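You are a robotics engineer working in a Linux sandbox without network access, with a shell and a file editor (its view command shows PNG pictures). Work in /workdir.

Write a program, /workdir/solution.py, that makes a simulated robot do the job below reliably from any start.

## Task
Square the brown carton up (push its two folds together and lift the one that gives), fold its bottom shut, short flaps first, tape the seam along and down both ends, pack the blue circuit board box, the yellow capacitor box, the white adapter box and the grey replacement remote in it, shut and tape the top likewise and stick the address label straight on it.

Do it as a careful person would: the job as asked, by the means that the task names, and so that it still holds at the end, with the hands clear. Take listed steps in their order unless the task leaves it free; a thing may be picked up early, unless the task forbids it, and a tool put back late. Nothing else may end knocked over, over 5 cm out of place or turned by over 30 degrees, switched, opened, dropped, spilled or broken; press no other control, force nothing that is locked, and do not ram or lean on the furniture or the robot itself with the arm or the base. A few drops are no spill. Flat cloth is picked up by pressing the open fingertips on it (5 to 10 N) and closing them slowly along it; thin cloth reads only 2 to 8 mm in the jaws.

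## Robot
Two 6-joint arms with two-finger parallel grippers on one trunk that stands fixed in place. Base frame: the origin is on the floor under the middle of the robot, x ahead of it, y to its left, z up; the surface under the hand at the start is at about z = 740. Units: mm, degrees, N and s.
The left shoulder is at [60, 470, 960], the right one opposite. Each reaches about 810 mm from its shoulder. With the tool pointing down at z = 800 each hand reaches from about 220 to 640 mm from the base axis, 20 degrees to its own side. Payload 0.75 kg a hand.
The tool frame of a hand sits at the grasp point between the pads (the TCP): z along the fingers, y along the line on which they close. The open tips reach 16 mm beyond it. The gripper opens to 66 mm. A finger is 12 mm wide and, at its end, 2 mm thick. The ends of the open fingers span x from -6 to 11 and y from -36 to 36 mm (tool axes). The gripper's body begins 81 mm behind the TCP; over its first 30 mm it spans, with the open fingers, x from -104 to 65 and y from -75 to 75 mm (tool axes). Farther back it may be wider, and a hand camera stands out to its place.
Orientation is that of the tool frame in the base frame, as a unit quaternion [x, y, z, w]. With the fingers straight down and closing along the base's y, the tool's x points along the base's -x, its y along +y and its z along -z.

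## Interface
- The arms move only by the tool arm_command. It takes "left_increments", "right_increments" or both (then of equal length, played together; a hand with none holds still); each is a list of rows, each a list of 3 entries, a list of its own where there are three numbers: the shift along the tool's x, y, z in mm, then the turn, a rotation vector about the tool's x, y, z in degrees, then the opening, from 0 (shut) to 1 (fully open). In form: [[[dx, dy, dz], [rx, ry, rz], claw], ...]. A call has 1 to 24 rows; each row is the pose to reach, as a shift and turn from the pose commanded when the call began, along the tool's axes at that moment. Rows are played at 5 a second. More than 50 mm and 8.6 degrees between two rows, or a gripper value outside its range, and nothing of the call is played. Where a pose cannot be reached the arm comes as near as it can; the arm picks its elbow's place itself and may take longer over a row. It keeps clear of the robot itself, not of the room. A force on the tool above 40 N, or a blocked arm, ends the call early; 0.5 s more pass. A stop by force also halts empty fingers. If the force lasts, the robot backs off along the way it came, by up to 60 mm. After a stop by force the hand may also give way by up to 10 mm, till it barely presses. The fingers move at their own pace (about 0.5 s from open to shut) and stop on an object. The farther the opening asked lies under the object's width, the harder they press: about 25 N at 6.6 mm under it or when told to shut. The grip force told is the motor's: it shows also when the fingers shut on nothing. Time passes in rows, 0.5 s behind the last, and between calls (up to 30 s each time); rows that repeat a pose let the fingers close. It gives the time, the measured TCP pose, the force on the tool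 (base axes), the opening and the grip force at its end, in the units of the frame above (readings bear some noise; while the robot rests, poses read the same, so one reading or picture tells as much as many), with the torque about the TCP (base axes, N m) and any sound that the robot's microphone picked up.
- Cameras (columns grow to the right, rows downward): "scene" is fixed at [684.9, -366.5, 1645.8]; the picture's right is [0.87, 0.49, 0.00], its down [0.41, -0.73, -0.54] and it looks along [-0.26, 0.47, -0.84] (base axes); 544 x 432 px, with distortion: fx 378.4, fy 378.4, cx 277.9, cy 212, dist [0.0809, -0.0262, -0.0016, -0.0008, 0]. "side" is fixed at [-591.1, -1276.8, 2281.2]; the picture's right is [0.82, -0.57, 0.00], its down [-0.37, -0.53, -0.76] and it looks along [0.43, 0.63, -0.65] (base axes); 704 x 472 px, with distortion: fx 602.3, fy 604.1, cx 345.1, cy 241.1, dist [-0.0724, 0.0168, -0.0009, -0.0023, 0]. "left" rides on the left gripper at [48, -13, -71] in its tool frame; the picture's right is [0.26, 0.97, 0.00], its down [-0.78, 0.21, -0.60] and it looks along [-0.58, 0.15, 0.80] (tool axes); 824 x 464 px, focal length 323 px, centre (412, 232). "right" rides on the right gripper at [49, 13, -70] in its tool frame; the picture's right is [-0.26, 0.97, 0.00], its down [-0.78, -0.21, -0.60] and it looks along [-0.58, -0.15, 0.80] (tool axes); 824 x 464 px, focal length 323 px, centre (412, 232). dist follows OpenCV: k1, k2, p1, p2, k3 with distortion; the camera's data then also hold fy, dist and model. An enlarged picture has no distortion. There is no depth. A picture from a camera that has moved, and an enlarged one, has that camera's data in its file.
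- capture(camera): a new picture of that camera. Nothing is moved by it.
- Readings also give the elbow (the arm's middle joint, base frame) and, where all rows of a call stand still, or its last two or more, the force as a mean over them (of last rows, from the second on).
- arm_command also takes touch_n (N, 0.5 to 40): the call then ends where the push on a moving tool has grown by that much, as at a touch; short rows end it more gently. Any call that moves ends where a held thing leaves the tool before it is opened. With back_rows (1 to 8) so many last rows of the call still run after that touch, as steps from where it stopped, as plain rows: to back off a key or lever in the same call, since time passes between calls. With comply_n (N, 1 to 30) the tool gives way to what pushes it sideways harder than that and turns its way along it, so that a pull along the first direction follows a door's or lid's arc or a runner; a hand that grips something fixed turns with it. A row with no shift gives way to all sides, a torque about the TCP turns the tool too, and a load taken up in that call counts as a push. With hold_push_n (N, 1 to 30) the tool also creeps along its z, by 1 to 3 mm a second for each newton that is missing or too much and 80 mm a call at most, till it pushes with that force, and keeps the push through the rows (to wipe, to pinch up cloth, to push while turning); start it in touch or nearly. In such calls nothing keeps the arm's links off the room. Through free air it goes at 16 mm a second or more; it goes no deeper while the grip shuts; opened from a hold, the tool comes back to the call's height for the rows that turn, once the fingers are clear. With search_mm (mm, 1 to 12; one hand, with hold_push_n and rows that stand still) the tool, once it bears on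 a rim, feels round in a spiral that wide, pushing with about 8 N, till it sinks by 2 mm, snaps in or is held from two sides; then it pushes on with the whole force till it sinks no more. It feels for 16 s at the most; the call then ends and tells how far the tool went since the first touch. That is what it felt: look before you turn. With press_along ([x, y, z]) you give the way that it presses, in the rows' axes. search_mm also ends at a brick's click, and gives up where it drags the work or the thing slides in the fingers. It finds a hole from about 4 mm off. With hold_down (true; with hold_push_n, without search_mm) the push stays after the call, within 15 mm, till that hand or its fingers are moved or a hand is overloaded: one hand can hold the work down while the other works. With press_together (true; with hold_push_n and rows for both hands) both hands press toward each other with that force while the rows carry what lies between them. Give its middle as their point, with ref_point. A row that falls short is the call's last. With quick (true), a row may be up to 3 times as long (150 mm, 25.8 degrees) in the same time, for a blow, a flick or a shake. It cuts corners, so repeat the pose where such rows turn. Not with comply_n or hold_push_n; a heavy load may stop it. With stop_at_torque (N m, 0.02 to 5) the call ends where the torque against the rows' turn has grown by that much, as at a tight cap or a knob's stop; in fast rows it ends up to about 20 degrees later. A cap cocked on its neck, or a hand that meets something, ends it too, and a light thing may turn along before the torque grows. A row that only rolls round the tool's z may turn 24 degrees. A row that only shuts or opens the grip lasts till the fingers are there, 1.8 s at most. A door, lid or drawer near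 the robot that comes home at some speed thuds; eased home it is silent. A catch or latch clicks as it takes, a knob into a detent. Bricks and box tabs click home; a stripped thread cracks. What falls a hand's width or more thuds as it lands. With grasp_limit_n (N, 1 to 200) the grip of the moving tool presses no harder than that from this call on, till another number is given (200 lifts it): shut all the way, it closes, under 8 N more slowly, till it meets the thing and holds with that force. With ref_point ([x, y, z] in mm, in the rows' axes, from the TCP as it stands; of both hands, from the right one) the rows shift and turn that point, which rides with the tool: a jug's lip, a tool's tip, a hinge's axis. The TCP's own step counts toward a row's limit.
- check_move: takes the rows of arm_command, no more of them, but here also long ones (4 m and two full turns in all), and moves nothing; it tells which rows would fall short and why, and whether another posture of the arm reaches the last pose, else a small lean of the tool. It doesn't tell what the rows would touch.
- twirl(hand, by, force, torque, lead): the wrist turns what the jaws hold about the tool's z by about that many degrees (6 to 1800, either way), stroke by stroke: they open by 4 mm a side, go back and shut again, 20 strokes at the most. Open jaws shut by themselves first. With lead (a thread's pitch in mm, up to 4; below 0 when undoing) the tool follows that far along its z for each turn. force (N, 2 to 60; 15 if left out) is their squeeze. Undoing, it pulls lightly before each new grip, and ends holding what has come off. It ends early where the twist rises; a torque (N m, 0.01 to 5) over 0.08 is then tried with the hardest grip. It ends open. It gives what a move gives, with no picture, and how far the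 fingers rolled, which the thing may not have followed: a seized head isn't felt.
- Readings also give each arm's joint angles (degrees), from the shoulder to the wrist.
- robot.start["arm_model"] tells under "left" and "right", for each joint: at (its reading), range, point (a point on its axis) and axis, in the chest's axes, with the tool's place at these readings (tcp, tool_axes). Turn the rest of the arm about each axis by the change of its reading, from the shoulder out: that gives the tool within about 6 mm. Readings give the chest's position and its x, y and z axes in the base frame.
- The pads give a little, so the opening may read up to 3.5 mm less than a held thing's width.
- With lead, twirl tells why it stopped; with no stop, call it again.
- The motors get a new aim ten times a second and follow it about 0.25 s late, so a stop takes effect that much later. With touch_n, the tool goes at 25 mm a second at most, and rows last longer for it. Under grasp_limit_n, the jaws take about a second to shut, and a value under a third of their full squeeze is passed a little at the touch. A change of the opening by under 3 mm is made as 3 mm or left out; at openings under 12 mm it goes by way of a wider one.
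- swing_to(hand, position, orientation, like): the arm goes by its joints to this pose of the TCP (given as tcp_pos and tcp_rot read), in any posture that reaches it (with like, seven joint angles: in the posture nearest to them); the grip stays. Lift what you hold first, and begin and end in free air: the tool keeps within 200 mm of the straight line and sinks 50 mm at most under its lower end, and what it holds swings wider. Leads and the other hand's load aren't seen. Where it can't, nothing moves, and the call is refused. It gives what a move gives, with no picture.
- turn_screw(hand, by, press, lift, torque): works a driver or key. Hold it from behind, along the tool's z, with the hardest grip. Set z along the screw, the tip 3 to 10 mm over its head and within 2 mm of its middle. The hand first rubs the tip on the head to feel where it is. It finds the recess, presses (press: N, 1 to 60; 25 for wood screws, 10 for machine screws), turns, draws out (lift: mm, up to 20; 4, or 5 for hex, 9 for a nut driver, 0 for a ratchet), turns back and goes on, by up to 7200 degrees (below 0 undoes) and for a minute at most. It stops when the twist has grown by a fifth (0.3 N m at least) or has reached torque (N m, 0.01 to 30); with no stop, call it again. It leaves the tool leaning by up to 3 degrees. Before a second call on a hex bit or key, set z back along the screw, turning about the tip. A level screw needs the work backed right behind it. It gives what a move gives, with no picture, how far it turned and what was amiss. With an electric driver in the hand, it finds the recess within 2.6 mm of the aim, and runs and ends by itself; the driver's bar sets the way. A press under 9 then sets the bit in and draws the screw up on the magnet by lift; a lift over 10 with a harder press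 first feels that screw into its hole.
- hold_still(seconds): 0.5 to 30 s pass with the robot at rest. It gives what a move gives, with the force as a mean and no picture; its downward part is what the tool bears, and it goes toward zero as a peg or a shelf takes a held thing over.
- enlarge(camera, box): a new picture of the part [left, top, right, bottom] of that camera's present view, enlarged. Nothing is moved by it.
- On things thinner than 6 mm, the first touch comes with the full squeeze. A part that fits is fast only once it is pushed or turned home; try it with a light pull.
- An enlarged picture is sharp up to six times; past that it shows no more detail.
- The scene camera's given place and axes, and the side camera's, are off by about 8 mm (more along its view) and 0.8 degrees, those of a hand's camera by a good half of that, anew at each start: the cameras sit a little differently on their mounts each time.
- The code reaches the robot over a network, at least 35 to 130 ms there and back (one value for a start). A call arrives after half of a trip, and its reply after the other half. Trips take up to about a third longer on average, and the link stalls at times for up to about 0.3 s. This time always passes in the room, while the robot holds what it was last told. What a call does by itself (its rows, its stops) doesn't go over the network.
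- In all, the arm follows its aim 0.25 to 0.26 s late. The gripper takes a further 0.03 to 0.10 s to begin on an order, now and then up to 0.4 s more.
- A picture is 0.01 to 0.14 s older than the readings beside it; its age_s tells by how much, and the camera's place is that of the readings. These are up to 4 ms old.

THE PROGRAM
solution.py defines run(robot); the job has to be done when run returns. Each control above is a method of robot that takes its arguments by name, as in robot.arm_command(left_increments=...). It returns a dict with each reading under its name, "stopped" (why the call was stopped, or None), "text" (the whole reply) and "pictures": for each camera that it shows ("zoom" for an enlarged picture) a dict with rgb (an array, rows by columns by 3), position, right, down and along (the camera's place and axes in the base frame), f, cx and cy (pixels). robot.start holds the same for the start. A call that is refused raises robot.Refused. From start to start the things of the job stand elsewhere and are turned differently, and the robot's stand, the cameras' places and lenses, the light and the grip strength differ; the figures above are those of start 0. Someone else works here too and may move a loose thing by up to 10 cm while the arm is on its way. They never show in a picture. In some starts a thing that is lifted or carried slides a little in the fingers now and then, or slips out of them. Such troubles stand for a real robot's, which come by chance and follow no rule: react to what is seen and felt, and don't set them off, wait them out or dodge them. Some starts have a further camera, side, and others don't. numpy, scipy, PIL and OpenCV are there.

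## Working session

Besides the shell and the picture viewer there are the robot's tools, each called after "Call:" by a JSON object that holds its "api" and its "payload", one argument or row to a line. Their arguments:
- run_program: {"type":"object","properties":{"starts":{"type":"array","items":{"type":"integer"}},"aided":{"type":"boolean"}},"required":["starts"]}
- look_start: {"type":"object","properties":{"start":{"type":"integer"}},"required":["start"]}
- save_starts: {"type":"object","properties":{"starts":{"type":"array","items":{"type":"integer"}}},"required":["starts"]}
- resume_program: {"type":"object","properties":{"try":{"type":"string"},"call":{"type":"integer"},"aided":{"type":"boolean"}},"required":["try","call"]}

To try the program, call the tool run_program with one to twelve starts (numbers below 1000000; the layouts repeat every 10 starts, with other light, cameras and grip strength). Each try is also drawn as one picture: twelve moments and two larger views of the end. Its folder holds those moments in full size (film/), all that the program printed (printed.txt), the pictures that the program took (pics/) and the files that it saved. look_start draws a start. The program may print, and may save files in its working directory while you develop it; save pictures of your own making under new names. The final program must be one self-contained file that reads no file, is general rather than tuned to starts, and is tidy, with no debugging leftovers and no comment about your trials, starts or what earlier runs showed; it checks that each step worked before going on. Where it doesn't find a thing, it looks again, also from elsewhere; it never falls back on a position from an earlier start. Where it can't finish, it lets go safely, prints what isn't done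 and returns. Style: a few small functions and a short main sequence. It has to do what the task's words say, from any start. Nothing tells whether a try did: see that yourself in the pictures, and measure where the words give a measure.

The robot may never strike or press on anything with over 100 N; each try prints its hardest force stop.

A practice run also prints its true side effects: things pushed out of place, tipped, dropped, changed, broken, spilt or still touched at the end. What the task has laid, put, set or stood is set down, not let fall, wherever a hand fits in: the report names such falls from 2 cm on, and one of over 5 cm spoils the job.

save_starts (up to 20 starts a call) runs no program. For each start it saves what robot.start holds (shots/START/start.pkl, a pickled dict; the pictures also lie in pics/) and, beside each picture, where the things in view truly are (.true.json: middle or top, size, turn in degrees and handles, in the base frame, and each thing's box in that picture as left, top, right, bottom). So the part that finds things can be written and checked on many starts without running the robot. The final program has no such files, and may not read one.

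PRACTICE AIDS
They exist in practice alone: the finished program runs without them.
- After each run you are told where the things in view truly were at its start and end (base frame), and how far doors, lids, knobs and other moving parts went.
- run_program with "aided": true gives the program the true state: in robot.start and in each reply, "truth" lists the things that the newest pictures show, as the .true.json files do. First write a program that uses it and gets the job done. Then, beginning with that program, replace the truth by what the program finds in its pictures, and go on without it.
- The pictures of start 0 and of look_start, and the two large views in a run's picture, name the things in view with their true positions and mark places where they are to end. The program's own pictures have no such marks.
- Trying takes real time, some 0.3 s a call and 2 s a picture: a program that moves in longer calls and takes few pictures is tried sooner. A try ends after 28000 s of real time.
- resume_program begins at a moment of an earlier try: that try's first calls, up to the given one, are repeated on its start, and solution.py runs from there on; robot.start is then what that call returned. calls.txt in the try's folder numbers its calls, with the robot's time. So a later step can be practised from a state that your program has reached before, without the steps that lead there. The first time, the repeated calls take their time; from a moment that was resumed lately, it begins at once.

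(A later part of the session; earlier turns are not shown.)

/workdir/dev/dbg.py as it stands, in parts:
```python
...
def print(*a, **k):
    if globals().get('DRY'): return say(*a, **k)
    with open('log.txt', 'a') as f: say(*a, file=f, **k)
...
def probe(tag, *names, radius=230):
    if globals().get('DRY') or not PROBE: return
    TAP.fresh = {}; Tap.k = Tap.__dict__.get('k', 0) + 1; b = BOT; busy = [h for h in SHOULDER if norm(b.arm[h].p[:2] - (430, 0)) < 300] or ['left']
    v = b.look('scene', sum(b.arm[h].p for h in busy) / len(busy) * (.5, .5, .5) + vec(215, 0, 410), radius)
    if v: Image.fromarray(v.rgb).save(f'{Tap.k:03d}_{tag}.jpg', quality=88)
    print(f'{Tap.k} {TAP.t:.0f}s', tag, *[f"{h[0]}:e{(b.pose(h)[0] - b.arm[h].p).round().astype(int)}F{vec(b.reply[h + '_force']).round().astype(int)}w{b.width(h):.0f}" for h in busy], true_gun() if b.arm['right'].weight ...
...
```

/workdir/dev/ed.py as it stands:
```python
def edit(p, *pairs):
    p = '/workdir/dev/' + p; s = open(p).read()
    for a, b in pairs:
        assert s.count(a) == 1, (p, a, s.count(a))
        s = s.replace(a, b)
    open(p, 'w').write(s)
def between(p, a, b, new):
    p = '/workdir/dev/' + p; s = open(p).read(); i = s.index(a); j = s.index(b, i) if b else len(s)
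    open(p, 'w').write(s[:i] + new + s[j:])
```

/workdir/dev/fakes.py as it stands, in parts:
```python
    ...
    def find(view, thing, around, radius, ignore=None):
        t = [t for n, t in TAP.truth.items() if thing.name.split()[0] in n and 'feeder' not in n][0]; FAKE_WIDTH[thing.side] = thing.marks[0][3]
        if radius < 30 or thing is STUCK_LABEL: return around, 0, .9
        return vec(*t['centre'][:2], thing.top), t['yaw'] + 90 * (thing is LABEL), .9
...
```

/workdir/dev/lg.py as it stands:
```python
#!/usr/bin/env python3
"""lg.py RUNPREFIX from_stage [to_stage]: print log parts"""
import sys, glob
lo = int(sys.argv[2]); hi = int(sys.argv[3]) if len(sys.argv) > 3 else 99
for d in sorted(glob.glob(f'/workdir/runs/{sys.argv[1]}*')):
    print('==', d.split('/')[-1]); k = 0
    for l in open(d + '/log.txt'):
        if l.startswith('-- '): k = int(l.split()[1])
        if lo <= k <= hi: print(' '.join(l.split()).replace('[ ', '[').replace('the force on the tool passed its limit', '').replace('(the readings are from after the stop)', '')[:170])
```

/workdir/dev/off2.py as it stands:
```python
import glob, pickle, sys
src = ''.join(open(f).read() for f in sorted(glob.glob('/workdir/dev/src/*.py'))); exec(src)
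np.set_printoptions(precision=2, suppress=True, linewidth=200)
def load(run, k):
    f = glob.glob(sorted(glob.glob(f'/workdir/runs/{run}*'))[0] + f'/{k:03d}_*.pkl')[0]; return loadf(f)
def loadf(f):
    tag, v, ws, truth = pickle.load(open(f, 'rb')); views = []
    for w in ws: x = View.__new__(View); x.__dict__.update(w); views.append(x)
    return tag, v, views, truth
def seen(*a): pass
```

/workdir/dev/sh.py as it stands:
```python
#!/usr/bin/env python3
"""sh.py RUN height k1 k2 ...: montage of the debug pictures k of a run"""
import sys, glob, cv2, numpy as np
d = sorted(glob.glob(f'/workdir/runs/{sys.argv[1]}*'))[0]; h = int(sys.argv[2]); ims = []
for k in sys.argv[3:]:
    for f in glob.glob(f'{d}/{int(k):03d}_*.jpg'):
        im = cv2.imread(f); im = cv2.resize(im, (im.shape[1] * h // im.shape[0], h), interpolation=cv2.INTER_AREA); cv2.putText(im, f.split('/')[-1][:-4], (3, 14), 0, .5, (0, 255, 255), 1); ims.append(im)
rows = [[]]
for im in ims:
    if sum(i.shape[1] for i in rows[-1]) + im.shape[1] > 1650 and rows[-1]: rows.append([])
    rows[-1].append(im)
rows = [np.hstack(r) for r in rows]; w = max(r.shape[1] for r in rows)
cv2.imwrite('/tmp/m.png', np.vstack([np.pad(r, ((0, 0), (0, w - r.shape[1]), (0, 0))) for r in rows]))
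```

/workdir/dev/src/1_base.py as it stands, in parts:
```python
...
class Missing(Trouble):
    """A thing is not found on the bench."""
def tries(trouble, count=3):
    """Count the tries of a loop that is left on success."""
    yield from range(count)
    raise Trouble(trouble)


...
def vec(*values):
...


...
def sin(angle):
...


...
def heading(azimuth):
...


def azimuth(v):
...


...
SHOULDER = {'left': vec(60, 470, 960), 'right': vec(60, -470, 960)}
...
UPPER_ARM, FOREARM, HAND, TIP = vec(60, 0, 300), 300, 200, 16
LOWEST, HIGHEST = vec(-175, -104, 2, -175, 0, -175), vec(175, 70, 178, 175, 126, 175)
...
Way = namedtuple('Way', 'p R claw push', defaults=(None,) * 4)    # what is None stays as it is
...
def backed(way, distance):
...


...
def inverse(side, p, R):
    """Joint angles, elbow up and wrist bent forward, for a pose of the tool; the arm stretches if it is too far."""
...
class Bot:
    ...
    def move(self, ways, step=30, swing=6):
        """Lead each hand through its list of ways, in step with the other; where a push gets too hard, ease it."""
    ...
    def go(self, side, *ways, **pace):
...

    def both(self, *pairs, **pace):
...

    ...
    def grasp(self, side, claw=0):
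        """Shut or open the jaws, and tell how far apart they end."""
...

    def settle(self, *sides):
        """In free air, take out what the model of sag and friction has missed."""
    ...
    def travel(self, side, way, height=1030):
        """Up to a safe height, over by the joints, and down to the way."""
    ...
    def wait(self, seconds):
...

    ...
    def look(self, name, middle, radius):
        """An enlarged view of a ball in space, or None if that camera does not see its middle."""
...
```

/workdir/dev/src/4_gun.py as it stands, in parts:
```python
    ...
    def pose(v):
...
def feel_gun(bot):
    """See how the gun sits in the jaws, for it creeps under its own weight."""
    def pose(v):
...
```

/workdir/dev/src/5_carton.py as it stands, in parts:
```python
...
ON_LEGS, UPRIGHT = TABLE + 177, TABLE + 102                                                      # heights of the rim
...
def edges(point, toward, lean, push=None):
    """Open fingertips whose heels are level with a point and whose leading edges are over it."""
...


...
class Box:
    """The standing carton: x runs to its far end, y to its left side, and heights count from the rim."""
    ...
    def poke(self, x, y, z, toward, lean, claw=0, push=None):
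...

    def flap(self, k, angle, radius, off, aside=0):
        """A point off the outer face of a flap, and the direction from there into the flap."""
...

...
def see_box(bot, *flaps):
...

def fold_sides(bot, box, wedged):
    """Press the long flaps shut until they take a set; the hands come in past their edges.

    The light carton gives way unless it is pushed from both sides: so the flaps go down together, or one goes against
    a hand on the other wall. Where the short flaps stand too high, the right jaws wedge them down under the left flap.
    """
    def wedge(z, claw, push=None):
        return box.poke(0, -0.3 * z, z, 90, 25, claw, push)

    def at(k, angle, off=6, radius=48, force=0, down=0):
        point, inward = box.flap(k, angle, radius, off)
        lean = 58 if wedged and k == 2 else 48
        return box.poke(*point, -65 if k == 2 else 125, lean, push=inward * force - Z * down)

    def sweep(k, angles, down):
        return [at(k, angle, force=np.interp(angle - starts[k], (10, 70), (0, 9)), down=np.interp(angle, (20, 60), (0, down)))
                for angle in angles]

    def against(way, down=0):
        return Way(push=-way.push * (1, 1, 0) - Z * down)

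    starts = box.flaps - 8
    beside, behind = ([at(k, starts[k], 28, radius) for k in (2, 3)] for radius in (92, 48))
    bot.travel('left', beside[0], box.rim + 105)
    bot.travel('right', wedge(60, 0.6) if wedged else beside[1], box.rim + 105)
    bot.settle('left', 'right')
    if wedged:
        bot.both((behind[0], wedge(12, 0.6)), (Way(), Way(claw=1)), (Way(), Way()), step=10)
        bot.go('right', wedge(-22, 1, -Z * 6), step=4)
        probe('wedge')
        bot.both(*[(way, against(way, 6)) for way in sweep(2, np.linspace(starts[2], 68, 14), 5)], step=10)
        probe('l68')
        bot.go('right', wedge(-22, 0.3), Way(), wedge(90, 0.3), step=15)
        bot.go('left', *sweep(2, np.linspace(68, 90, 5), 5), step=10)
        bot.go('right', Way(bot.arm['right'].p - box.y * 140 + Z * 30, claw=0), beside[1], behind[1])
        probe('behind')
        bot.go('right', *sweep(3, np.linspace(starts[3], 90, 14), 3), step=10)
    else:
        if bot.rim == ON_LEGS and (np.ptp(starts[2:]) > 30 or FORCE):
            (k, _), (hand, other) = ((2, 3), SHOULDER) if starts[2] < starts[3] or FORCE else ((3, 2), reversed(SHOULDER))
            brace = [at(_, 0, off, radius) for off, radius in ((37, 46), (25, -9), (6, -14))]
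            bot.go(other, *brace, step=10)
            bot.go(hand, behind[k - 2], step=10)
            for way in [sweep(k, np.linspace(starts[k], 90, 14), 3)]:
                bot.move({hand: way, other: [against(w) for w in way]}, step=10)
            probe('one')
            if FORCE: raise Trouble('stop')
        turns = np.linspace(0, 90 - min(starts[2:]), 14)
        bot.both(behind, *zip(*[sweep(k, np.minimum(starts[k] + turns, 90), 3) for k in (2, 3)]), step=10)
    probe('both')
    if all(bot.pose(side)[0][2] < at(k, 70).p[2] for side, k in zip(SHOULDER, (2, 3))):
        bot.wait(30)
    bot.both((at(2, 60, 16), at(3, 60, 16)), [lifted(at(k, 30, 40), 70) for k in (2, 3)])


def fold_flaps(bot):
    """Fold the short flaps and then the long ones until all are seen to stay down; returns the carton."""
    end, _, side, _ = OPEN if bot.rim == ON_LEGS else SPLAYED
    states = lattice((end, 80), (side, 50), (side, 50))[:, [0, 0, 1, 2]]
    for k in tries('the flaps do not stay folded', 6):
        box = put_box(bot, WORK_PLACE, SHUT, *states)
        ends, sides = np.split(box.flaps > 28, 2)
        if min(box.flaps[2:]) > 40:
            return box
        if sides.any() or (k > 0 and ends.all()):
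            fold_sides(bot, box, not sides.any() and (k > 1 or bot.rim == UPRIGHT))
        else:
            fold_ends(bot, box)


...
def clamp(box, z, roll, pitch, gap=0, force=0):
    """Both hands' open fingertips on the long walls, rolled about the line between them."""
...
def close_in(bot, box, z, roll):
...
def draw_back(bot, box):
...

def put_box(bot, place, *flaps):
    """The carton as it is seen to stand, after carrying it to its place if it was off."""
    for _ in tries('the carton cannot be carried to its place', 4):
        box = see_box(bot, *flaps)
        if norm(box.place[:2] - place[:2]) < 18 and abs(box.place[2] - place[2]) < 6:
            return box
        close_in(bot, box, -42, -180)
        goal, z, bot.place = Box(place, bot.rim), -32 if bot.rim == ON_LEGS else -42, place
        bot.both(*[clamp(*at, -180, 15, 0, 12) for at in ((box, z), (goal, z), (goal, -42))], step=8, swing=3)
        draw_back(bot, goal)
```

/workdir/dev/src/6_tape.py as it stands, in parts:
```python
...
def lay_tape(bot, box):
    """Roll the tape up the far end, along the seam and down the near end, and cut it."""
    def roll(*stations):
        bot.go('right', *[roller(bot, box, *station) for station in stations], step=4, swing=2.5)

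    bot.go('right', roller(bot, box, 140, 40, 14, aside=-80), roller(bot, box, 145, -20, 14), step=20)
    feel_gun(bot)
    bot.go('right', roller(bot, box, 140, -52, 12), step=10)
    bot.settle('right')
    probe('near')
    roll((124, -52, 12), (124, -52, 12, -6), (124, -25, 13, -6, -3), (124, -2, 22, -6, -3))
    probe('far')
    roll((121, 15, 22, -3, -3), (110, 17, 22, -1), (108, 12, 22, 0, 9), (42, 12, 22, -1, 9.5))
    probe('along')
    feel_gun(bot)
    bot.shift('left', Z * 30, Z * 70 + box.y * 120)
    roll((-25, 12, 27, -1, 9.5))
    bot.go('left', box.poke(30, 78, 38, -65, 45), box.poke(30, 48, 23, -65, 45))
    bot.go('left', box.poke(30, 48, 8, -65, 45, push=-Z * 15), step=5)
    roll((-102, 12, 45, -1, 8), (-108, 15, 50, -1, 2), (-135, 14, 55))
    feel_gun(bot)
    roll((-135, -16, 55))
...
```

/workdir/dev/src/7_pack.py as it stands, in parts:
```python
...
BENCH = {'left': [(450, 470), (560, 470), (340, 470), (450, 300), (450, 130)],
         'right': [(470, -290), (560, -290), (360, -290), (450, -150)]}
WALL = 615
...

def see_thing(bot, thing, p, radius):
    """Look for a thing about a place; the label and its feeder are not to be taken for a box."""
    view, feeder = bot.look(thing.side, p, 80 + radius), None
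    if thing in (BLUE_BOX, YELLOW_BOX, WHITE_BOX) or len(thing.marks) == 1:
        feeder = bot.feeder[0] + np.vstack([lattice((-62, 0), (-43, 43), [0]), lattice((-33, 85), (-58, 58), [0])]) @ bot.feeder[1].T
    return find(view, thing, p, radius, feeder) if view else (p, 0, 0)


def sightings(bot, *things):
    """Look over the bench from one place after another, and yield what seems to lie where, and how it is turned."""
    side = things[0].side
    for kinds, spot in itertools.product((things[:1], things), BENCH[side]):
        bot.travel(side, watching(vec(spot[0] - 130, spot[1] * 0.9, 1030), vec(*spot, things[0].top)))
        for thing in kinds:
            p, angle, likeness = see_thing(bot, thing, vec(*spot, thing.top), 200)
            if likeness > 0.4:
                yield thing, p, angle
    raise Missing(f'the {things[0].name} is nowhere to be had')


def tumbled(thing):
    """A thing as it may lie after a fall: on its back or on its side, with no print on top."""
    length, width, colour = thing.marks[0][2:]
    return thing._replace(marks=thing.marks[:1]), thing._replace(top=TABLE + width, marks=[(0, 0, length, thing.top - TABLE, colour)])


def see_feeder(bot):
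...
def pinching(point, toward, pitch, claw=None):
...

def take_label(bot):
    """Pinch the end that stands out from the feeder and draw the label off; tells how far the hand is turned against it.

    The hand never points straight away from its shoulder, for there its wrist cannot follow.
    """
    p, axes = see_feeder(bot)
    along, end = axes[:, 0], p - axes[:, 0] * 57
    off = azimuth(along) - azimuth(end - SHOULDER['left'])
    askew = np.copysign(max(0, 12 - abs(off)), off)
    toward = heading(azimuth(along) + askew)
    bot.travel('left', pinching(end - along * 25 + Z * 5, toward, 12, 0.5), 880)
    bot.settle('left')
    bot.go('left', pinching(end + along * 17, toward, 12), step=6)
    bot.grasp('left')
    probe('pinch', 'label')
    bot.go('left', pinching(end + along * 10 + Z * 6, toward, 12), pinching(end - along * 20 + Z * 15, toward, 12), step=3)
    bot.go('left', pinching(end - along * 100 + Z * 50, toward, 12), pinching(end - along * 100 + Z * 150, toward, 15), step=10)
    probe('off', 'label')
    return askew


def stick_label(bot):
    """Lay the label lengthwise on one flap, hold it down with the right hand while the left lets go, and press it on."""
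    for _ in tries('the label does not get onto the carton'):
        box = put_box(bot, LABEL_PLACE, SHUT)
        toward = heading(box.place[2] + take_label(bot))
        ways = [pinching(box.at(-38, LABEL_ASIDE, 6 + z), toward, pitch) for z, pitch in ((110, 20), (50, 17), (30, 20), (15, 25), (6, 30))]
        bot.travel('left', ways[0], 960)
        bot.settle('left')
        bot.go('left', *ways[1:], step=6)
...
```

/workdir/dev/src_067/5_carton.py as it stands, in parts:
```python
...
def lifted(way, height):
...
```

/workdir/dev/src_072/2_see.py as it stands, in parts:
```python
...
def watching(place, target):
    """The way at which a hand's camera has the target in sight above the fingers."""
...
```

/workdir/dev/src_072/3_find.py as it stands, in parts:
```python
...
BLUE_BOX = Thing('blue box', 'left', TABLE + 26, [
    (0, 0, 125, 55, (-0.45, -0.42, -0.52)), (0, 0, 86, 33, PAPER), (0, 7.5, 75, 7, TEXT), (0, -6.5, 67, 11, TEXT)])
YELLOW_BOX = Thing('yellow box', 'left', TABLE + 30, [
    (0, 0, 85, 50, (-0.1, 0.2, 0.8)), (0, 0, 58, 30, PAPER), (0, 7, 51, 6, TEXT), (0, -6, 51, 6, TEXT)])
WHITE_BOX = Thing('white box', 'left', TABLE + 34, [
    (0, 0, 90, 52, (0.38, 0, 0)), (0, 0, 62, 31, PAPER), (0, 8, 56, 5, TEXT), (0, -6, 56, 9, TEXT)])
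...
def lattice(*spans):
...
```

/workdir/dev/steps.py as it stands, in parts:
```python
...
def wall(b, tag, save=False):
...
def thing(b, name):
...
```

```bash
cd /workdir/runs; grep -h -E "^[0-9]+ [0-9]+s (far|along) " 073_start*/log.txt 072_start*/log.txt | sed -E 's/l:e\[[^]]*\]F\[[^]]*\]w[0-9]+ //' | awk '{$1="";print}' | cut -c1-105 | paste - - | awk '{gsub(/ +/," ");print}' | sed -E 's/ c\[[^\t]*\t/ | /; s/ c\[.*//' | cut -c1-190 | head -45
```

```text
 1289s far r:e[ 3 -1 -3]F[18 5 1]w23 ROLLER[128 5 -11] lean21 tilt-2 yaw-2 |  1296s along r:e[-1 -2 -3]F[7 5 7]w22 ROLLER[48 -2 6] lean22 tilt-0 yaw2
 1469s far r:e[ 4 -1 -3]F[18 6 0]w23 ROLLER[128 4 -14] lean21 tilt-1 yaw-2 |  1476s along r:e[ 0 -1 3]F[8 5 8]w22 ROLLER[47 5 6] lean22 tilt-1 yaw1
 2346s far r:e[0 1 0]F[15 4 0]w24 ROLLER[119 0 -4] lean22 tilt1 yaw3 |  2353s along r:e[ 1 -1 1]F[7 5 7]w22 ROLLER[32 -3 6] lean20 tilt-0 yaw-0
 882s far r:e[ 0 1 -1]F[13 5 1]w23 ROLLER[125 4 -6] lean22 tilt-0 yaw-0 |  888s along r:e[ 1 -3 0]F[7 5 8]w22 ROLLER[39 -1 6] lean20 tilt-0 yaw-1
 1758s far r:e[ 0 2 -4]F[16 6 -3]w24 ROLLER[124 -3 -13] lean22 tilt1 yaw0 |  1765s along r:e[ 0 -1 -4]F[6 8 6]w26 ROLLER[ 72 -29 9] lean30 tilt11 yaw10
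 1947s far r:e[0 3 0]F[14 7 -2]w24 ROLLER[123 -1 -5] lean23 tilt1 yaw1 |  1954s along r:e[ 1 -1 2]F[7 6 8]w22 ROLLER[36 -2 6] lean20 tilt-0 yaw-2
 1682s far r:e[1 1 4]F[15 7 3]w23 ROLLER[123 7 -1] lean22 tilt-2 yaw0 |  1688s along r:e[ 1 -1 0]F[7 8 8]w22 ROLLER[42 -1 6] lean21 tilt-1 yaw1
 2559s far r:e[-2 3 6]F[13 5 -1]w23 ROLLER[117 3 0] lean23 tilt0 yaw3 |  2566s along r:e[ 1 -1 1]F[6 6 7]w22 ROLLER[35 -4 6] lean21 tilt-0 yaw1
 1309s far r:e[ 4 0 -5]F[16 5 -1]w23 ROLLER[128 1 -11] lean21 tilt-1 yaw-3 |  1315s along r:e[ 2 -3 0]F[6 4 9]w22 ROLLER[45 -4 6] lean21 tilt-0 yaw-1
 2201s far r:e[0 2 0]F[14 5 -2]w23 ROLLER[121 0 -4] lean23 tilt0 yaw1 |  2208s along r:e[ 1 -3 1]F[6 4 7]w22 ROLLER[36 -4 6] lean21 tilt-0 yaw-0
 1411s far r:e[-1 3 5]F[12 5 0]w23 ROLLER[124 0 -1] lean22 tilt0 yaw2 |  1417s along r:e[0 0 0]F[4 4 6]w22 ROLLER[39 -4 6] lean20 tilt-0 yaw1
 2273s far r:e[-2 5 7]F[13 6 0]w23 ROLLER[117 3 -1] lean22 tilt0 yaw3 |  2280s along r:e[ 1 -2 2]F[6 6 7]w22 ROLLER[34 -4 6] lean20 tilt0 yaw0
 1255s far r:e[ 2 -1 -5]F[18 4 0]w23 ROLLER[130 4 -12] lean22 tilt-1 yaw0 |  1262s along r:e[-1 -1 -1]F[7 7 9]w22 ROLLER[45 -1 6] lean22 tilt-0 yaw2
 2178s far r:e[ 2 0 -6]F[18 5 -2]w23 ROLLER[122 6 -15] lean22 tilt-1 yaw2 |  2185s along r:e[ 0 -1 -8]F[8 6 6]w26 ROLLER[ 70 -37 10] lean31 tilt14 yaw10
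 2369s far r:e[ 1 3 -1]F[16 5 -2]w23 ROLLER[120 4 -8] lean23 tilt-0 yaw3 |  2376s along r:e[ 0 -1 3]F[ 8 6 10]w22 ROLLER[32 -1 6] lean20 tilt0 yaw2
 920s far r:e[ 0 3 -1]F[15 5 0]w23 ROLLER[126 9 -6] lean22 tilt-1 yaw-3 |  927s along r:e[-1 -1 1]F[4 1 4]w22 ROLLER[40 6 6] lean20 tilt-1 yaw-3
 1182s far r:e[ 0 3 -1]F[14 5 0]w23 ROLLER[123 8 -13] lean22 tilt0 yaw0 |  1189s along r:e[ 0 0 -5]F[5 6 6]w26 ROLLER[ 71 -23 9] lean30 tilt11 yaw9
 1368s far r:e[ 1 2 -4]F[14 5 -2]w24 ROLLER[123 4 -13] lean22 tilt1 yaw2 |  1375s along r:e[ 1 -1 2]F[6 5 9]w22 ROLLER[36 1 6] lean20 tilt-0 yaw1
 2321s far r:e[-1 6 7]F[11 3 -1]w24 ROLLER[121 4 -1] lean22 tilt-0 yaw4 |  2328s along r:e[1 1 3]F[6 5 6]w22 ROLLER[38 2 6] lean20 tilt-1 yaw3
 1105s far r:e[-1 3 4]F[11 2 -2]w23 ROLLER[124 7 -2] lean22 tilt-1 yaw-2 |  1112s along r:e[ 1 -2 0]F[ 7 6 11]w22 ROLLER[42 3 6] lean21 tilt-0 yaw-2
 1973s far r:e[-1 5 5]F[13 7 0]w23 ROLLER[117 0 -2] lean22 tilt1 yaw-1 |  1980s along r:e[ 1 -3 1]F[6 6 8]w22 ROLLER[34 -6 6] lean20 tilt1 yaw-1
 1636s far r:e[ 2 2 -5]F[16 6 0]w24 ROLLER[129 -5 -11] lean22 tilt1 yaw0 |  1643s along r:e[ 0 -2 -1]F[7 6 9]w22 ROLLER[45 -6 6] lean22 tilt0 yaw-2
 751s far r:e[1 3 4]F[13 6 3]w23 ROLLER[123 5 -1] lean21 tilt-1 yaw-3 |  758s along r:e[0 0 0]F[ 6 6 10]w22 ROLLER[41 1 7] lean26 tilt0 yaw-2
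 1626s far r:e[0 6 6]F[12 6 0]w23 ROLLER[116 7 -1] lean21 tilt-1 yaw-1 |  1633s along r:e[ 3 -1 1]F[6 5 7]w22 ROLLER[35 -2 7] lean26 tilt1 yaw-0
 736s far r:e[-2 4 3]F[13 5 2]w23 ROLLER[124 6 -3] lean22 tilt-1 yaw-1 |  743s along r:e[-1 -1 -1]F[5 6 7]w22 ROLLER[38 -1 6] lean26 tilt0 yaw0
 1591s far r:e[-1 2 1]F[13 5 -1]w24 ROLLER[121 1 -5] lean22 tilt0 yaw1 |  1598s along r:e[ 0 -4 -2]F[5 4 6]w22 ROLLER[41 -4 7] lean27 tilt-0 yaw1
 760s far r:e[-2 5 4]F[11 4 2]w24 ROLLER[121 3 -1] lean22 tilt0 yaw-1 |  768s along r:e[ 0 -1 0]F[6 4 8]w22 ROLLER[39 -2 6] lean26 tilt-0 yaw-2
 1648s far r:e[-3 7 8]F[12 6 1]w24 ROLLER[118 9 1] lean22 tilt-1 yaw1 |  1655s along r:e[ 0 -1 -3]F[6 6 6]w24 ROLLER[ 56 -12 8] lean31 tilt4 yaw3
 1837s far r:e[0 4 3]F[13 6 0]w24 ROLLER[118 6 -1] lean22 tilt-0 yaw1 |  1844s along r:e[0 0 1]F[6 6 8]w22 ROLLER[38 -2 7] lean27 tilt-0 yaw-1
 758s far r:e[-3 2 7]F[14 6 4]w23 ROLLER[120 5 1] lean22 tilt-2 yaw-3 |  766s along r:e[ 0 -2 0]F[6 6 9]w22 ROLLER[37 -2 6] lean26 tilt-0 yaw-0
 1648s far r:e[2 2 2]F[14 4 -1]w23 ROLLER[122 4 -5] lean22 tilt-0 yaw-0 |  1655s along r:e[ 1 -1 4]F[ 6 6 10]w22 ROLLER[37 -2 6] lean27 tilt0 yaw-1
 733s far r:e[0 4 5]F[13 5 1]w23 ROLLER[125 8 -1] lean22 tilt-2 yaw-3 |  740s along r:e[-1 0 2]F[4 4 8]w22 ROLLER[38 3 6] lean26 tilt-1 yaw-3
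 1609s far r:e[0 2 3]F[14 5 0]w23 ROLLER[121 2 -2] lean23 tilt-0 yaw1 |  1616s along r:e[ 1 -2 3]F[6 5 7]w22 ROLLER[37 -1 7] lean27 tilt-0 yaw-0
 757s far r:e[3 2 1]F[15 5 0]w23 ROLLER[127 9 -8] lean21 tilt-2 yaw-2 |  764s along r:e[ 0 -2 1]F[6 6 9]w23 ROLLER[51 6 7] lean29 tilt-2 yaw-0
 1638s far r:e[1 2 2]F[14 6 -2]w23 ROLLER[122 9 -7] lean22 tilt-2 yaw0 |  1645s along r:e[ 1 -1 -2]F[6 6 4]w24 ROLLER[53 3 6] lean31 tilt-0 yaw3
 782s far r:e[-2 2 5]F[11 5 2]w23 ROLLER[119 5 1] lean22 tilt-2 yaw-1 |  790s along r:e[-1 -2 -3]F[4 4 7]w23 ROLLER[51 -4 6] lean30 tilt0 yaw-1
 1748s far r:e[ 1 0 -5]F[13 4 -5]w23 ROLLER[124 -1 -13] lean22 tilt-0 yaw-0 |  1755s along r:e[-1 -5 -7]F[4 3 8]w26 ROLLER[ 68 -30 9] lean35 tilt11 yaw8
 1935s far r:e[ 3 0 -2]F[16 5 -3]w23 ROLLER[125 2 -7] lean23 tilt0 yaw0 |  1942s along r:e[ 1 -3 1]F[5 4 8]w22 ROLLER[37 -4 7] lean27 tilt-0 yaw-0
 756s far r:e[ 2 3 -3]F[14 5 0]w23 ROLLER[128 3 -9] lean22 tilt0 yaw-1 |  763s along r:e[ 0 -2 -4]F[4 2 5]w23 ROLLER[ 55 -10 7] lean31 tilt2 yaw-0
 1640s far r:e[0 3 0]F[13 5 -2]w23 ROLLER[121 3 -2] lean23 tilt-0 yaw2 |  1648s along r:e[ 0 -2 -2]F[6 5 6]w23 ROLLER[49 -6 7] lean30 tilt1 yaw1
```

```bash
cd /workdir/dev; cp -r src src_073; python3 - <<'EOF'
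from ed import *
edit('src/6_tape.py', ("""    roll((121, 15, 22, -3, -3), (110, 17, 22, -1), (108, 12, 22, 0, 9), (42, 12, 22, -1, 9.5))
""", """    feel_gun(bot)
    lag = max(0, 5 + bot.arm['right'].p[2] - bot.pose('right')[0][2])
    roll((121, 15 + lag, 22, -3, -3), (110, 17 + lag, 22, -1))
    probe('corner')
    roll((108, 12, 22, 0, 9), (42, 12, 22, -1, 9.5))
"""))
between('src/7_pack.py', "def take_label(bot):", "def stick_label", '''def take_label(bot):
    """Pinch the end that stands out from the feeder and draw the label off; tells how far the hand is turned against it.

    The forearm stays off the wall, and the hand never points straight away from its shoulder, where its wrist cannot follow.
    """
    p, axes = see_feeder(bot)
    end, along = p - axes[:, 0] * 40, azimuth(axes[:, 0])
    aim = min((a for a in range(-60, 61) if abs(a - azimuth(end - SHOULDER['left'])) > 12 and end[1] - (HAND + TIP) * sin(a) < WALL - 35),
              key=lambda a: abs(a - along))
    toward, clear = heading(aim), end - heading(aim) * 37 - heading(max(aim, 0)) * 80
    bot.travel('left', pinching(end - toward * 42 + Z * 5, toward, 12, 0.5), 880)
    bot.settle('left')
    bot.go('left', pinching(end, toward, 12), step=6)
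    bot.grasp('left')
    probe('pinch', 'label')
    bot.go('left', pinching(end - toward * 7 + Z * 6, toward, 12), pinching(end - toward * 37 + Z * 15, toward, 12), step=3)
    bot.go('left', pinching(clear + Z * 50, toward, 12), pinching(clear + Z * 150, toward, 15), step=10)
    probe('off', 'label')
    return aim - along


''')
between('src/5_carton.py', "def fold_sides(bot, box, wedged):", "def fold_flaps", '''def fold_sides(bot, box, wedged):
    """Press the long flaps shut until they take a set; the hands come in past their edges.

    The light carton gives way unless it is pushed from both sides: so the flaps go down together, or one goes against
    a hand on the other wall. Where the short flaps stand too high, the right jaws wedge them down under the left flap.
    """
    def wedge(z, claw, push=None):
        return box.poke(0, -0.3 * z, z, 90, 25, claw, push)

    def at(k, angle, off=6, radius=48, force=0, down=0):
        point, inward = box.flap(k, angle, radius, off)
        lean = 58 if wedged and k == 2 else 48
        return box.poke(*point, -65 if k == 2 else 125, lean, push=inward * force - Z * down)

    def sweep(k, angles, down=3):
        return [at(k, angle, force=np.interp(angle - starts[k], (10, 70), (0, 9)), down=np.interp(angle, (20, 60), (0, down)))
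                for angle in angles]

    def against(ways, down=0):
        return [Way(push=-way.push * (1, 1, 0) - Z * down) for way in ways]

    def shut(k):
        bot.go(hands[k], beside[k], behind[k])
        probe('behind')
        bot.go(hands[k], *sweep(k, np.linspace(starts[k], 90, 14)), step=10)

    hands, starts = {2: 'left', 3: 'right'}, box.flaps - 8
    beside, behind = ({k: at(k, starts[k], 28, radius) for k in hands} for radius in (92, 48))
    bot.travel('left', beside[2], box.rim + 105)
    bot.travel('right', wedge(60, 0.6) if wedged else beside[3], box.rim + 105)
    bot.settle('left', 'right')
    if wedged:
        bot.both((behind[2], wedge(12, 0.6)), (Way(), Way(claw=1)), (Way(), Way()), step=10)
        bot.go('right', wedge(-22, 1, -Z * 6), step=4)
        probe('wedge')
        ways = sweep(2, np.linspace(starts[2], 68, 14), 5)
        bot.move({'left': ways, 'right': against(ways, 6)}, step=10)
        probe('l68')
        bot.go('right', wedge(-22, 0.3), Way(), wedge(90, 0.3), step=15)
        bot.go('left', *sweep(2, np.linspace(68, 90, 5), 5), step=10)
        bot.go('right', Way(bot.arm['right'].p - box.y * 140 + Z * 30, claw=0))
        shut(3)
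    elif bot.rim == ON_LEGS and abs(starts[2] - starts[3]) > 30:
        first, second = sorted(hands, key=lambda k: starts[k])
        brace = [at(second, 0, off, radius) for off, radius in ((37, 46), (25, -9), (6, -14))]
        bot.go(hands[second], *brace, step=10)
        bot.go(hands[first], behind[first], step=10)
        ways = sweep(first, np.linspace(starts[first], 90, 14))
        bot.move({hands[first]: ways, hands[second]: against(ways)}, step=10)
        probe('one')
        bot.go(hands[second], *brace[1::-1], step=10)
        shut(second)
    else:
        turns = np.linspace(0, 90 - min(starts[2:]), 14)
        bot.both(behind.values(), *zip(*[sweep(k, np.minimum(starts[k] + turns, 90)) for k in hands]), step=10)
    probe('both')
    if all(bot.pose(side)[0][2] < at(k, 70).p[2] for k, side in hands.items()):
        bot.wait(30)
    bot.both((at(2, 60, 16), at(3, 60, 16)), [lifted(at(k, 30, 40), 70) for k in hands])


''')
EOF
cat > t11.py <<'EOF'
exec(open('/workdir/dev/off2.py').read())
# reach map of the clamp
def margin(place, rim, h, z=-42, roll=-180):
    box = Box(vec(place[0], place[1], h), rim); out = []
    for ways in (clamp(box, z + 40, roll, 15, 70), clamp(box, z, roll, 15, 50), clamp(box, z, roll, 15, 0), clamp(box, -22, roll, 15, 80)):
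        for side, w in zip(SHOULDER, ways):
            q = inverse(side, w.p, w.R); d = norm(w.p - w.R[:, 2] * 200 - SHOULDER[side])
            out.append(min((q - LOWEST)[[0,1,2,3,5]].min(), (HIGHEST - q).min(), q[4] - 8, (585 - d)))
    return min(out)
for rim in (ON_LEGS, UPRIGHT):
  for place in ((356, -80), (419, -32), (402, -62), (388, 26), (450, 125), (450, -100), (340, 0), (470, 0), (400,-140)):
    print(rim, place, ' '.join(f'{h}:{margin(place, rim, h):.0f}' for h in range(-60, 31, 10)))
EOF
python3 t11.py
```

```text
917 (356, -80) -60:-130 -50:-72 -40:-11 -30:14 -20:24 -10:31 0:25 10:14 20:3 30:-3
917 (419, -32) -60:-163 -50:-108 -40:-50 -30:8 -20:20 -10:27 0:32 10:21 20:11 30:0
917 (402, -62) -60:-161 -50:-105 -40:-45 -30:9 -20:20 -10:27 0:31 10:20 20:9 30:-2
917 (388, 26) -60:-111 -50:-59 -40:-2 -30:14 -20:28 -10:33 0:25 10:16 20:7 30:-1
917 (450, 125) -60:-141 -50:-95 -40:-44 -30:9 -20:21 -10:25 0:19 10:11 20:-21 30:-71
917 (450, -100) -60:-221 -50:-165 -40:-104 -30:-42 -20:7 -10:18 0:25 10:26 20:15 30:-8
917 (340, 0) -60:-78 -50:-23 -40:6 -30:8 -20:25 -10:28 0:19 10:10 20:2 30:-5
917 (470, 0) -60:-197 -50:-145 -40:-88 -30:-28 -20:13 -10:22 0:26 10:19 20:8 30:-46
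917 (400, -140) -60:-199 -50:-140 -40:-78 -30:-19 -20:12 -10:20 0:26 10:22 20:8 30:-4
842 (356, -80) -60:-135 -50:-77 -40:-17 -30:5 -20:11 -10:20 0:15 10:5 20:-2 30:-4
842 (419, -32) -60:-168 -50:-113 -40:-55 -30:-2 -20:10 -10:17 0:21 10:11 20:2 30:-3
842 (402, -62) -60:-166 -50:-110 -40:-50 -30:-1 -20:10 -10:16 0:21 10:10 20:2 30:-4
842 (388, 26) -60:-116 -50:-64 -40:-8 -30:9 -20:17 -10:22 0:14 10:4 20:-4 30:-5
842 (450, 125) -60:-146 -50:-100 -40:-50 -30:-0 -20:11 -10:15 0:9 10:1 20:-30 30:-79
842 (450, -100) -60:-226 -50:-169 -40:-109 -30:-48 -20:-3 -10:8 0:14 10:15 20:7 30:-15
842 (340, 0) -60:-83 -50:-29 -40:5 -30:6 -20:14 -10:18 0:8 10:-1 20:-4 30:-5
842 (470, 0) -60:-201 -50:-149 -40:-93 -30:-33 -20:3 -10:12 0:16 10:9 20:-2 30:-52
842 (400, -140) -60:-203 -50:-145 -40:-83 -30:-28 -20:2 -10:10 0:16 10:14 20:3 30:-4
```

```bash
cd /workdir/dev; ./lg.py 073_start34 3 6 2>/dev/null | cut -c1-190 | head -60
```

```text
== 073_start34
-- 3 open_carton
8 224s lying [348.3 215.1 739.7 94.8 2.3] q0.98 3 | w2
9 224s lying [348.3 214.7 739.9 95. 2.1] q0.98 3 | w2
10 254s lying [440.2 120.5 740.2 94.3 2.2] q0.97 3 | c[437 128 742]y-85t0 w2
11 275s push l:e[2 0 2]F[-15 22 16]w54 r:e[2 1 1]F[-4 -14 5]w53 w2
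12 280s lift l:e[3 0 2]F[-8 18 14]w54 r:e[5 -3 7]F[-2 -12 0]w53 c[435 135 742]y-86t0 w42
13 285s up l:e[5 0 4]F[-2 11 13]w53 r:e[1 6 15]F[-7 -11 5]w52 c[436 134 745]y-86t2 w89
14 299s lying [440.1 124.8 739.9 94. 29.2] q0.98 3 | c[435 133 742]y-85t0 w28
-- 4 square_carton
15 299s lying [440.2 124.6 740. 94.1 29.2] q0.98 3 | c[435 133 742]y-85t0 w28
16 332s 88 l:e[-1 -5 2]F[2 4 0]w53 r:e[-5 2 -10]F[-7 -14 1]w66 c[434 30 746]y-90t1 w95
17 333s 90 l:e[0 -3 1]F[3 8 -1]w53 r:e[-5 4 2]F[1 -9 27]w66 c[434 31 744]y-91t1 w96
18 339s 135 l:e[0 -1 -1]F[0 0 -4]w53 r:e[3 -4 3]F[-10 -14 19]w65 c[443 35 742]y-91t0 w135
19 434s lying [446.6 35.5 740.3 87.5 90.3] q0.97 3 | c[442 40 742]y-91t0 w92
-- 5 stand_up
20 434s box [434.9 8.2 -5.7 93.7 48.5 1.5 -100.9 68.6] q0.85 3 | c[442 40 742]y-91t0 w92
21 434s lying [446.9 36.1 740.3 87.2 90.1] q0.97 3 | c[442 40 742]y-91t0 w92
22 459s pinch l:e[-2 0 1]F[-4 4 7]w3 c[443 40 742]y-92t0 bb3 w91
23 467s hang l:e[-10 -3 -14]F[7 -8 0]w2 c[354 -135 988]y-25t116 w90
24 471s level l:e[-9 -3 -4]F[-4 7 0]w3 c[340 -138 914]y-28t109 bb13 w89 bt8
25 482s box [355.7 -78.7 -40.9 89.5 -0.8 0.7 -1. -0.2] q0.92 3 | c[303 -133 866]y-40t90 w88
-- 6 shut_and_tape
26 482s box [356.2 -80.1 -41.2 89.5 9.3 -0.3 -1.4 0.4] q0.93 3 | c[303 -133 866]y-40t90 w88
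RAISE the right hand cannot reach [288. -160. 879.] ['close_in', 'both', 'move', 'plan', 'order']
shut_and_tape: the right hand cannot reach [288. -160. 879.]
WITHDRAW 504.2
27 504s mishap l:e[40 43 53]F[7 -3 -2]w66 r:e[-17 -32 50]F[3 1 5]w66 c[303 -133 866]y-40t90 blue c[347 505 753]y112.0t0 yellow[499 377 755]y68.0t0 white [491 510 757]y-87
TXT 509.6 left hand out of reach, approached as far as the arm can: row 1 (row 1: joint 2 at its end (1 is at the shoulder); short by 11.0 m
28 530s box [355.8 -80.7 -41.4 89.4 9.8 -0.5 -1.8 7.1] q0.93 3 | c[303 -133 866]y-40t90 w88
RAISE the right hand cannot reach [293. -154. 879.] ['close_in', 'both', 'move', 'plan', 'order']
shut_and_tape: the right hand cannot reach [293. -154. 879.]
WITHDRAW 555.3
29 555s mishap l:e[7 6 9]F[-14 10 2]w66 r:e[9 -14 -1]F[2 3 -8]w66 c[303 -133 866]y-40t90 blue c[347 505 753]y112.0t0 yellow[499 377 755]y68.0t0 white [491 510 757]y-87.0t
30 582s box [356.1 -79.3 -41.1 89.5 8.9 -0.2 -1.6 -1.2] q0.93 3 | c[303 -133 866]y-40t90 w88
RAISE the right hand cannot reach [288. -160. 879.] ['close_in', 'both', 'move', 'plan', 'order']
shut_and_tape: the right hand cannot reach [288. -160. 879.]
WITHDRAW 602.4
31 602s mishap l:e[39 42 44]F[2 -2 -1]w66 r:e[-18 -30 50]F[2 1 4]w66 c[303 -133 866]y-40t90 blue c[347 505 753]y112.0t0 yellow[499 377 755]y68.0t0 white [491 510 757]y-87
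32 629s box [355.8 -79.6 -41. 89.4 9.1 0. -1.5 0.3] q0.93 3 | c[303 -133 866]y-40t90 w88
RAISE the right hand cannot reach [275. -175. 879.] ['close_in', 'both', 'move', 'plan', 'order']
shut_and_tape: the right hand cannot reach [275. -175. 879.]
WITHDRAW 649.0
33 649s mishap l:e[25 28 46]F[0 1 2]w66 r:e[-4 -17 49]F[0 2 4]w66 c[303 -133 866]y-40t90 blue c[347 505 753]y112.0t0 yellow[499 377 755]y68.0t0 white [491 510 757]y-87.0t
RAISE given up ['_run_module_as_main', '_run_code']
TROUBLE at stage 6 675.0 given up
```

```bash
cd /workdir/dev; cat > t11.py <<'EOF'
exec(open('/workdir/dev/off2.py').read())
for h in (-45, -41, -35, -30, -25, 10, 20):
  box = Box(vec(356, -80, h), ON_LEGS)
  for ways in (clamp(box, -2, -180, 15, 70), clamp(box, -42, -180, 15, 0)):
    print(h, *[(inverse(side, w.p, w.R).round(), round(norm(w.p - w.R[:, 2] * 200 - SHOULDER[side]))) for side, w in zip(SHOULDER, ways)])
EOF
python3 t11.py; ./sh.py 073_start34 330 22 23 24 25
```

```text
-45 (array([ 29.,  78.,  11.,  75., 106., -93.]), 624) (array([  65.,    1.,  165., -164.,   63., -163.]), 137)
-45 (array([ 35.,  81.,  11.,  74.,  99., -95.]), 608) (array([  58.,   19.,  151., -171.,   67., -161.]), 207)
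-41 (array([  28.,   70.,   28.,   73.,  101., -100.]), 600) (array([  55.,    1.,  166., -179.,   63., -159.]), 133)
-41 (array([  35.,   68.,   39.,   74.,   92., -108.]), 589) (array([  53.,   19.,  152.,  178.,   67., -159.]), 205)
-35 (array([  27.,   56.,   55.,   73.,   92., -112.]), 563) (array([  39.,    1.,  165.,  157.,   63., -154.]), 138)
-35 (array([  34.,   59.,   57.,   76.,   84., -115.]), 559) (array([  44.,   19.,  151.,  163.,   67., -156.]), 209)
-30 (array([  27.,   49.,   68.,   75.,   86., -118.]), 532) (array([  28.,    3.,  162.,  139.,   64., -149.]), 152)
-30 (array([  34.,   54.,   68.,   79.,   78., -120.]), 534) (array([  38.,   20.,  149.,  151.,   66., -154.]), 217)
-25 (array([  27.,   44.,   80.,   78.,   80., -122.]), 501) (array([  20.,    5.,  158.,  125.,   65., -145.]), 173)
-25 (array([  35.,   49.,   77.,   83.,   73., -124.]), 509) (array([  32.,   20.,  147.,  139.,   66., -151.]), 230)
10 (array([  40.,   18.,  130.,  129.,   52., -155.]), 307) (array([   6.,   27.,  114.,   74.,   85., -121.]), 379)
10 (array([  47.,   31.,  117.,  137.,   50., -158.]), 365) (array([  17.,   33.,  113.,   83.,   77., -125.]), 383)
20 (array([  51.,   15.,  137.,  155.,   49., -168.]), 277) (array([   8.,   35.,   98.,   68.,   93., -115.]), 440)
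20 (array([  55.,   29.,  122.,  160.,   47., -170.]), 345) (array([  17.,   39.,  100.,   75.,   85., -119.]), 432)
```

View /tmp/m.png

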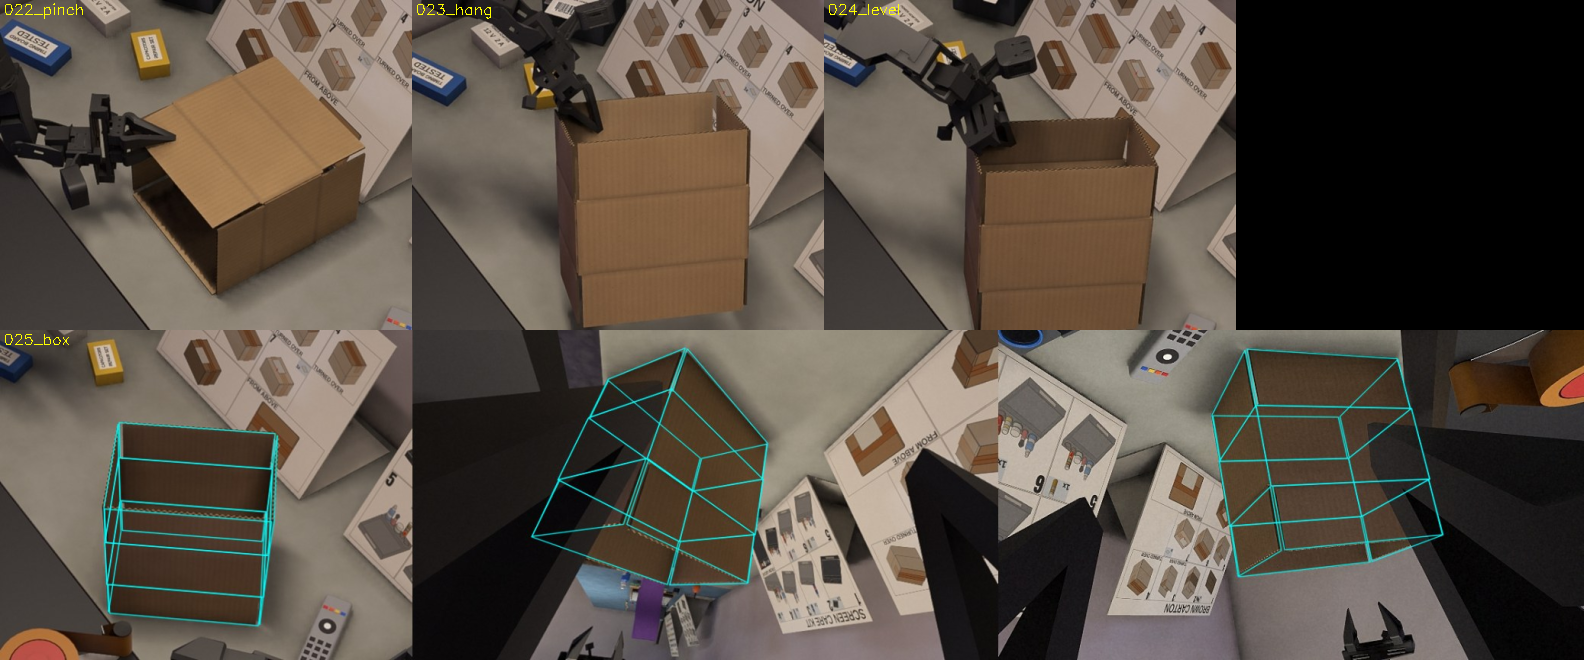

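```bash
cd /workdir/dev; python3 - <<'EOF'
from ed import *
between('src/5_carton.py', "def put_box(bot, place, *flaps):", None, '''def as_reached(box):
    """The carton turned to the nearest heading at which the left hand reaches round it."""
    turned = [Box(vec(*box.place[:2], angle), box.rim) for angle in range(-30, 11)]
    wrists = [backed(clamp(other, 0, -180, 15, 70)[0], HAND).p for other in turned]
    return min(zip(turned, wrists), key=lambda pair: abs(pair[0].place[2] - box.place[2])
               + max(0, norm(pair[1] - SHOULDER['left']) - 580))[0]


def put_box(bot, place, *flaps):
    """The carton as it is seen to stand, after carrying it to its place if it was off."""
    for _ in tries('the carton cannot be carried to its place', 5):
        box = see_box(bot, *flaps)
        if norm(box.place[:2] - place[:2]) < 18 and abs(box.place[2] - place[2]) < 6:
            return box
        start, z = as_reached(box), -32 if bot.rim == ON_LEGS else -42
        goal = Box(place + (start.place - box.place) / 2, bot.rim)
        close_in(bot, start, -42, -180)
        bot.place = place
        bot.both(*[clamp(*at, -180, 15, 0, 12) for at in ((start, z), (goal, z), (goal, -42))], step=8, swing=3)
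        draw_back(bot, goal)
''')
between('src/7_pack.py', "def see_thing(bot, thing, p, radius):", "def tumbled", '''def see_thing(bot, thing, p, radius):
    """Look for a thing about a place. The label's feeder is not to be taken for a box, and a plain top matches too easily."""
    view, feeder, plain = bot.look(thing.side, p, 80 + radius), None, len(thing.marks) == 1
    if thing in (BLUE_BOX, YELLOW_BOX, WHITE_BOX) or plain:
        feeder = bot.feeder[0] + np.vstack([lattice((-62, 0), (-43, 43), [0]), lattice((-33, 85), (-58, 58), [0])]) @ bot.feeder[1].T
    p, angle, likeness = find(view, thing, p, radius, feeder) if view else (p, 0, 0)
    return p, angle, likeness - 0.22 * plain


def sightings(bot, *things):
    """Look over the bench from one place after another, and yield what seems to lie where, the likeliest first."""
    side = things[0].side
    for spot in BENCH[side] * 2:
        bot.travel(side, watching(vec(spot[0] - 130, spot[1] * 0.9, 1030), vec(*spot, things[0].top)))
        found = [(thing, *see_thing(bot, thing, vec(*spot, thing.top), 200)) for thing in things]
        yield from (sighting[:3] for sighting in sorted(found, key=lambda sighting: -sighting[3]) if sighting[3] > 0.4)
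    raise Missing(f'the {things[0].name} is nowhere to be had')


''')
EOF
sed -n 1,200p /dev/null; ls /tmp/R_*.pkl; python3 - <<'EOF'
import pickle, numpy as np, glob
for f in glob.glob('/tmp/R_*.pkl'):
    R = pickle.load(open(f, 'rb')); print(f, len(R))
    for kind in range(3):
        for lying in (False, True):
            for good in (True, False):
                a = [r[3] for r in R if r[:3] == (kind, lying, good)]
                if a: print(' kind', kind, 'lying' if lying else '', 'good' if good else 'FALSE', len(a), np.percentile(a, (0, 10, 50, 90, 100)).round(2))
EOF
```

```text
/tmp/R_d.pkl
/tmp/R_dc.pkl
/tmp/R_n.pkl
/tmp/R_d.pkl 227
 kind 0  good 84 [0.36 0.54 0.69 0.81 0.89]
 kind 0  FALSE 13 [0.34 0.36 0.45 0.57 0.59]
 kind 0 lying good 2 [0.36 0.37 0.43 0.49 0.5 ]
 kind 0 lying FALSE 28 [0.34 0.38 0.43 0.49 0.61]
 kind 1  good 16 [0.53 0.61 0.74 0.85 0.86]
 kind 1  FALSE 4 [0.41 0.41 0.51 0.73 0.79]
 kind 1 lying good 4 [0.57 0.59 0.64 0.67 0.68]
 kind 1 lying FALSE 26 [0.49 0.52 0.58 0.66 0.77]
 kind 2  good 7 [0.55 0.58 0.63 0.66 0.68]
 kind 2  FALSE 13 [0.54 0.55 0.59 0.61 0.62]
 kind 2 lying good 6 [0.76 0.77 0.86 0.95 0.96]
 kind 2 lying FALSE 24 [0.51 0.52 0.61 0.68 0.84]
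/tmp/R_n.pkl 227
 kind 0  good 81 [0.47 0.54 0.67 0.8  0.89]
 kind 0  FALSE 16 [0.4  0.43 0.47 0.58 0.66]
 kind 0 lying FALSE 30 [0.38 0.41 0.47 0.52 0.55]
 kind 1  good 16 [0.6  0.64 0.74 0.86 0.87]
 kind 1  FALSE 4 [0.51 0.53 0.6  0.62 0.62]
 kind 1 lying good 3 [0.57 0.57 0.59 0.63 0.64]
 kind 1 lying FALSE 27 [0.53 0.57 0.64 0.69 0.8 ]
 kind 2  good 8 [0.57 0.6  0.61 0.67 0.68]
 kind 2  FALSE 12 [0.52 0.56 0.6  0.63 0.71]
 kind 2 lying good 6 [0.74 0.75 0.78 0.94 0.95]
 kind 2 lying FALSE 24 [0.51 0.56 0.61 0.66 0.69]
/tmp/R_dc.pkl 227
 kind 0  good 83 [0.39 0.54 0.7  0.83 0.89]
 kind 0  FALSE 14 [0.38 0.39 0.47 0.6  0.61]
 kind 0 lying good 1 [0.5 0.5 0.5 0.5 0.5]
 kind 0 lying FALSE 29 [0.23 0.28 0.46 0.5  0.61]
 kind 1  good 17 [0.5  0.65 0.76 0.88 0.89]
 kind 1  FALSE 3 [0.5  0.52 0.64 0.74 0.76]
 kind 1 lying good 4 [0.56 0.58 0.63 0.66 0.67]
 kind 1 lying FALSE 26 [0.3  0.36 0.6  0.66 0.77]
 kind 2  good 10 [0.53 0.55 0.63 0.68 0.69]
 kind 2  FALSE 10 [0.56 0.6  0.64 0.66 0.67]
 kind 2 lying good 6 [0.79 0.79 0.87 0.97 0.97]
 kind 2 lying FALSE 24 [0.34 0.41 0.63 0.68 0.84]
```

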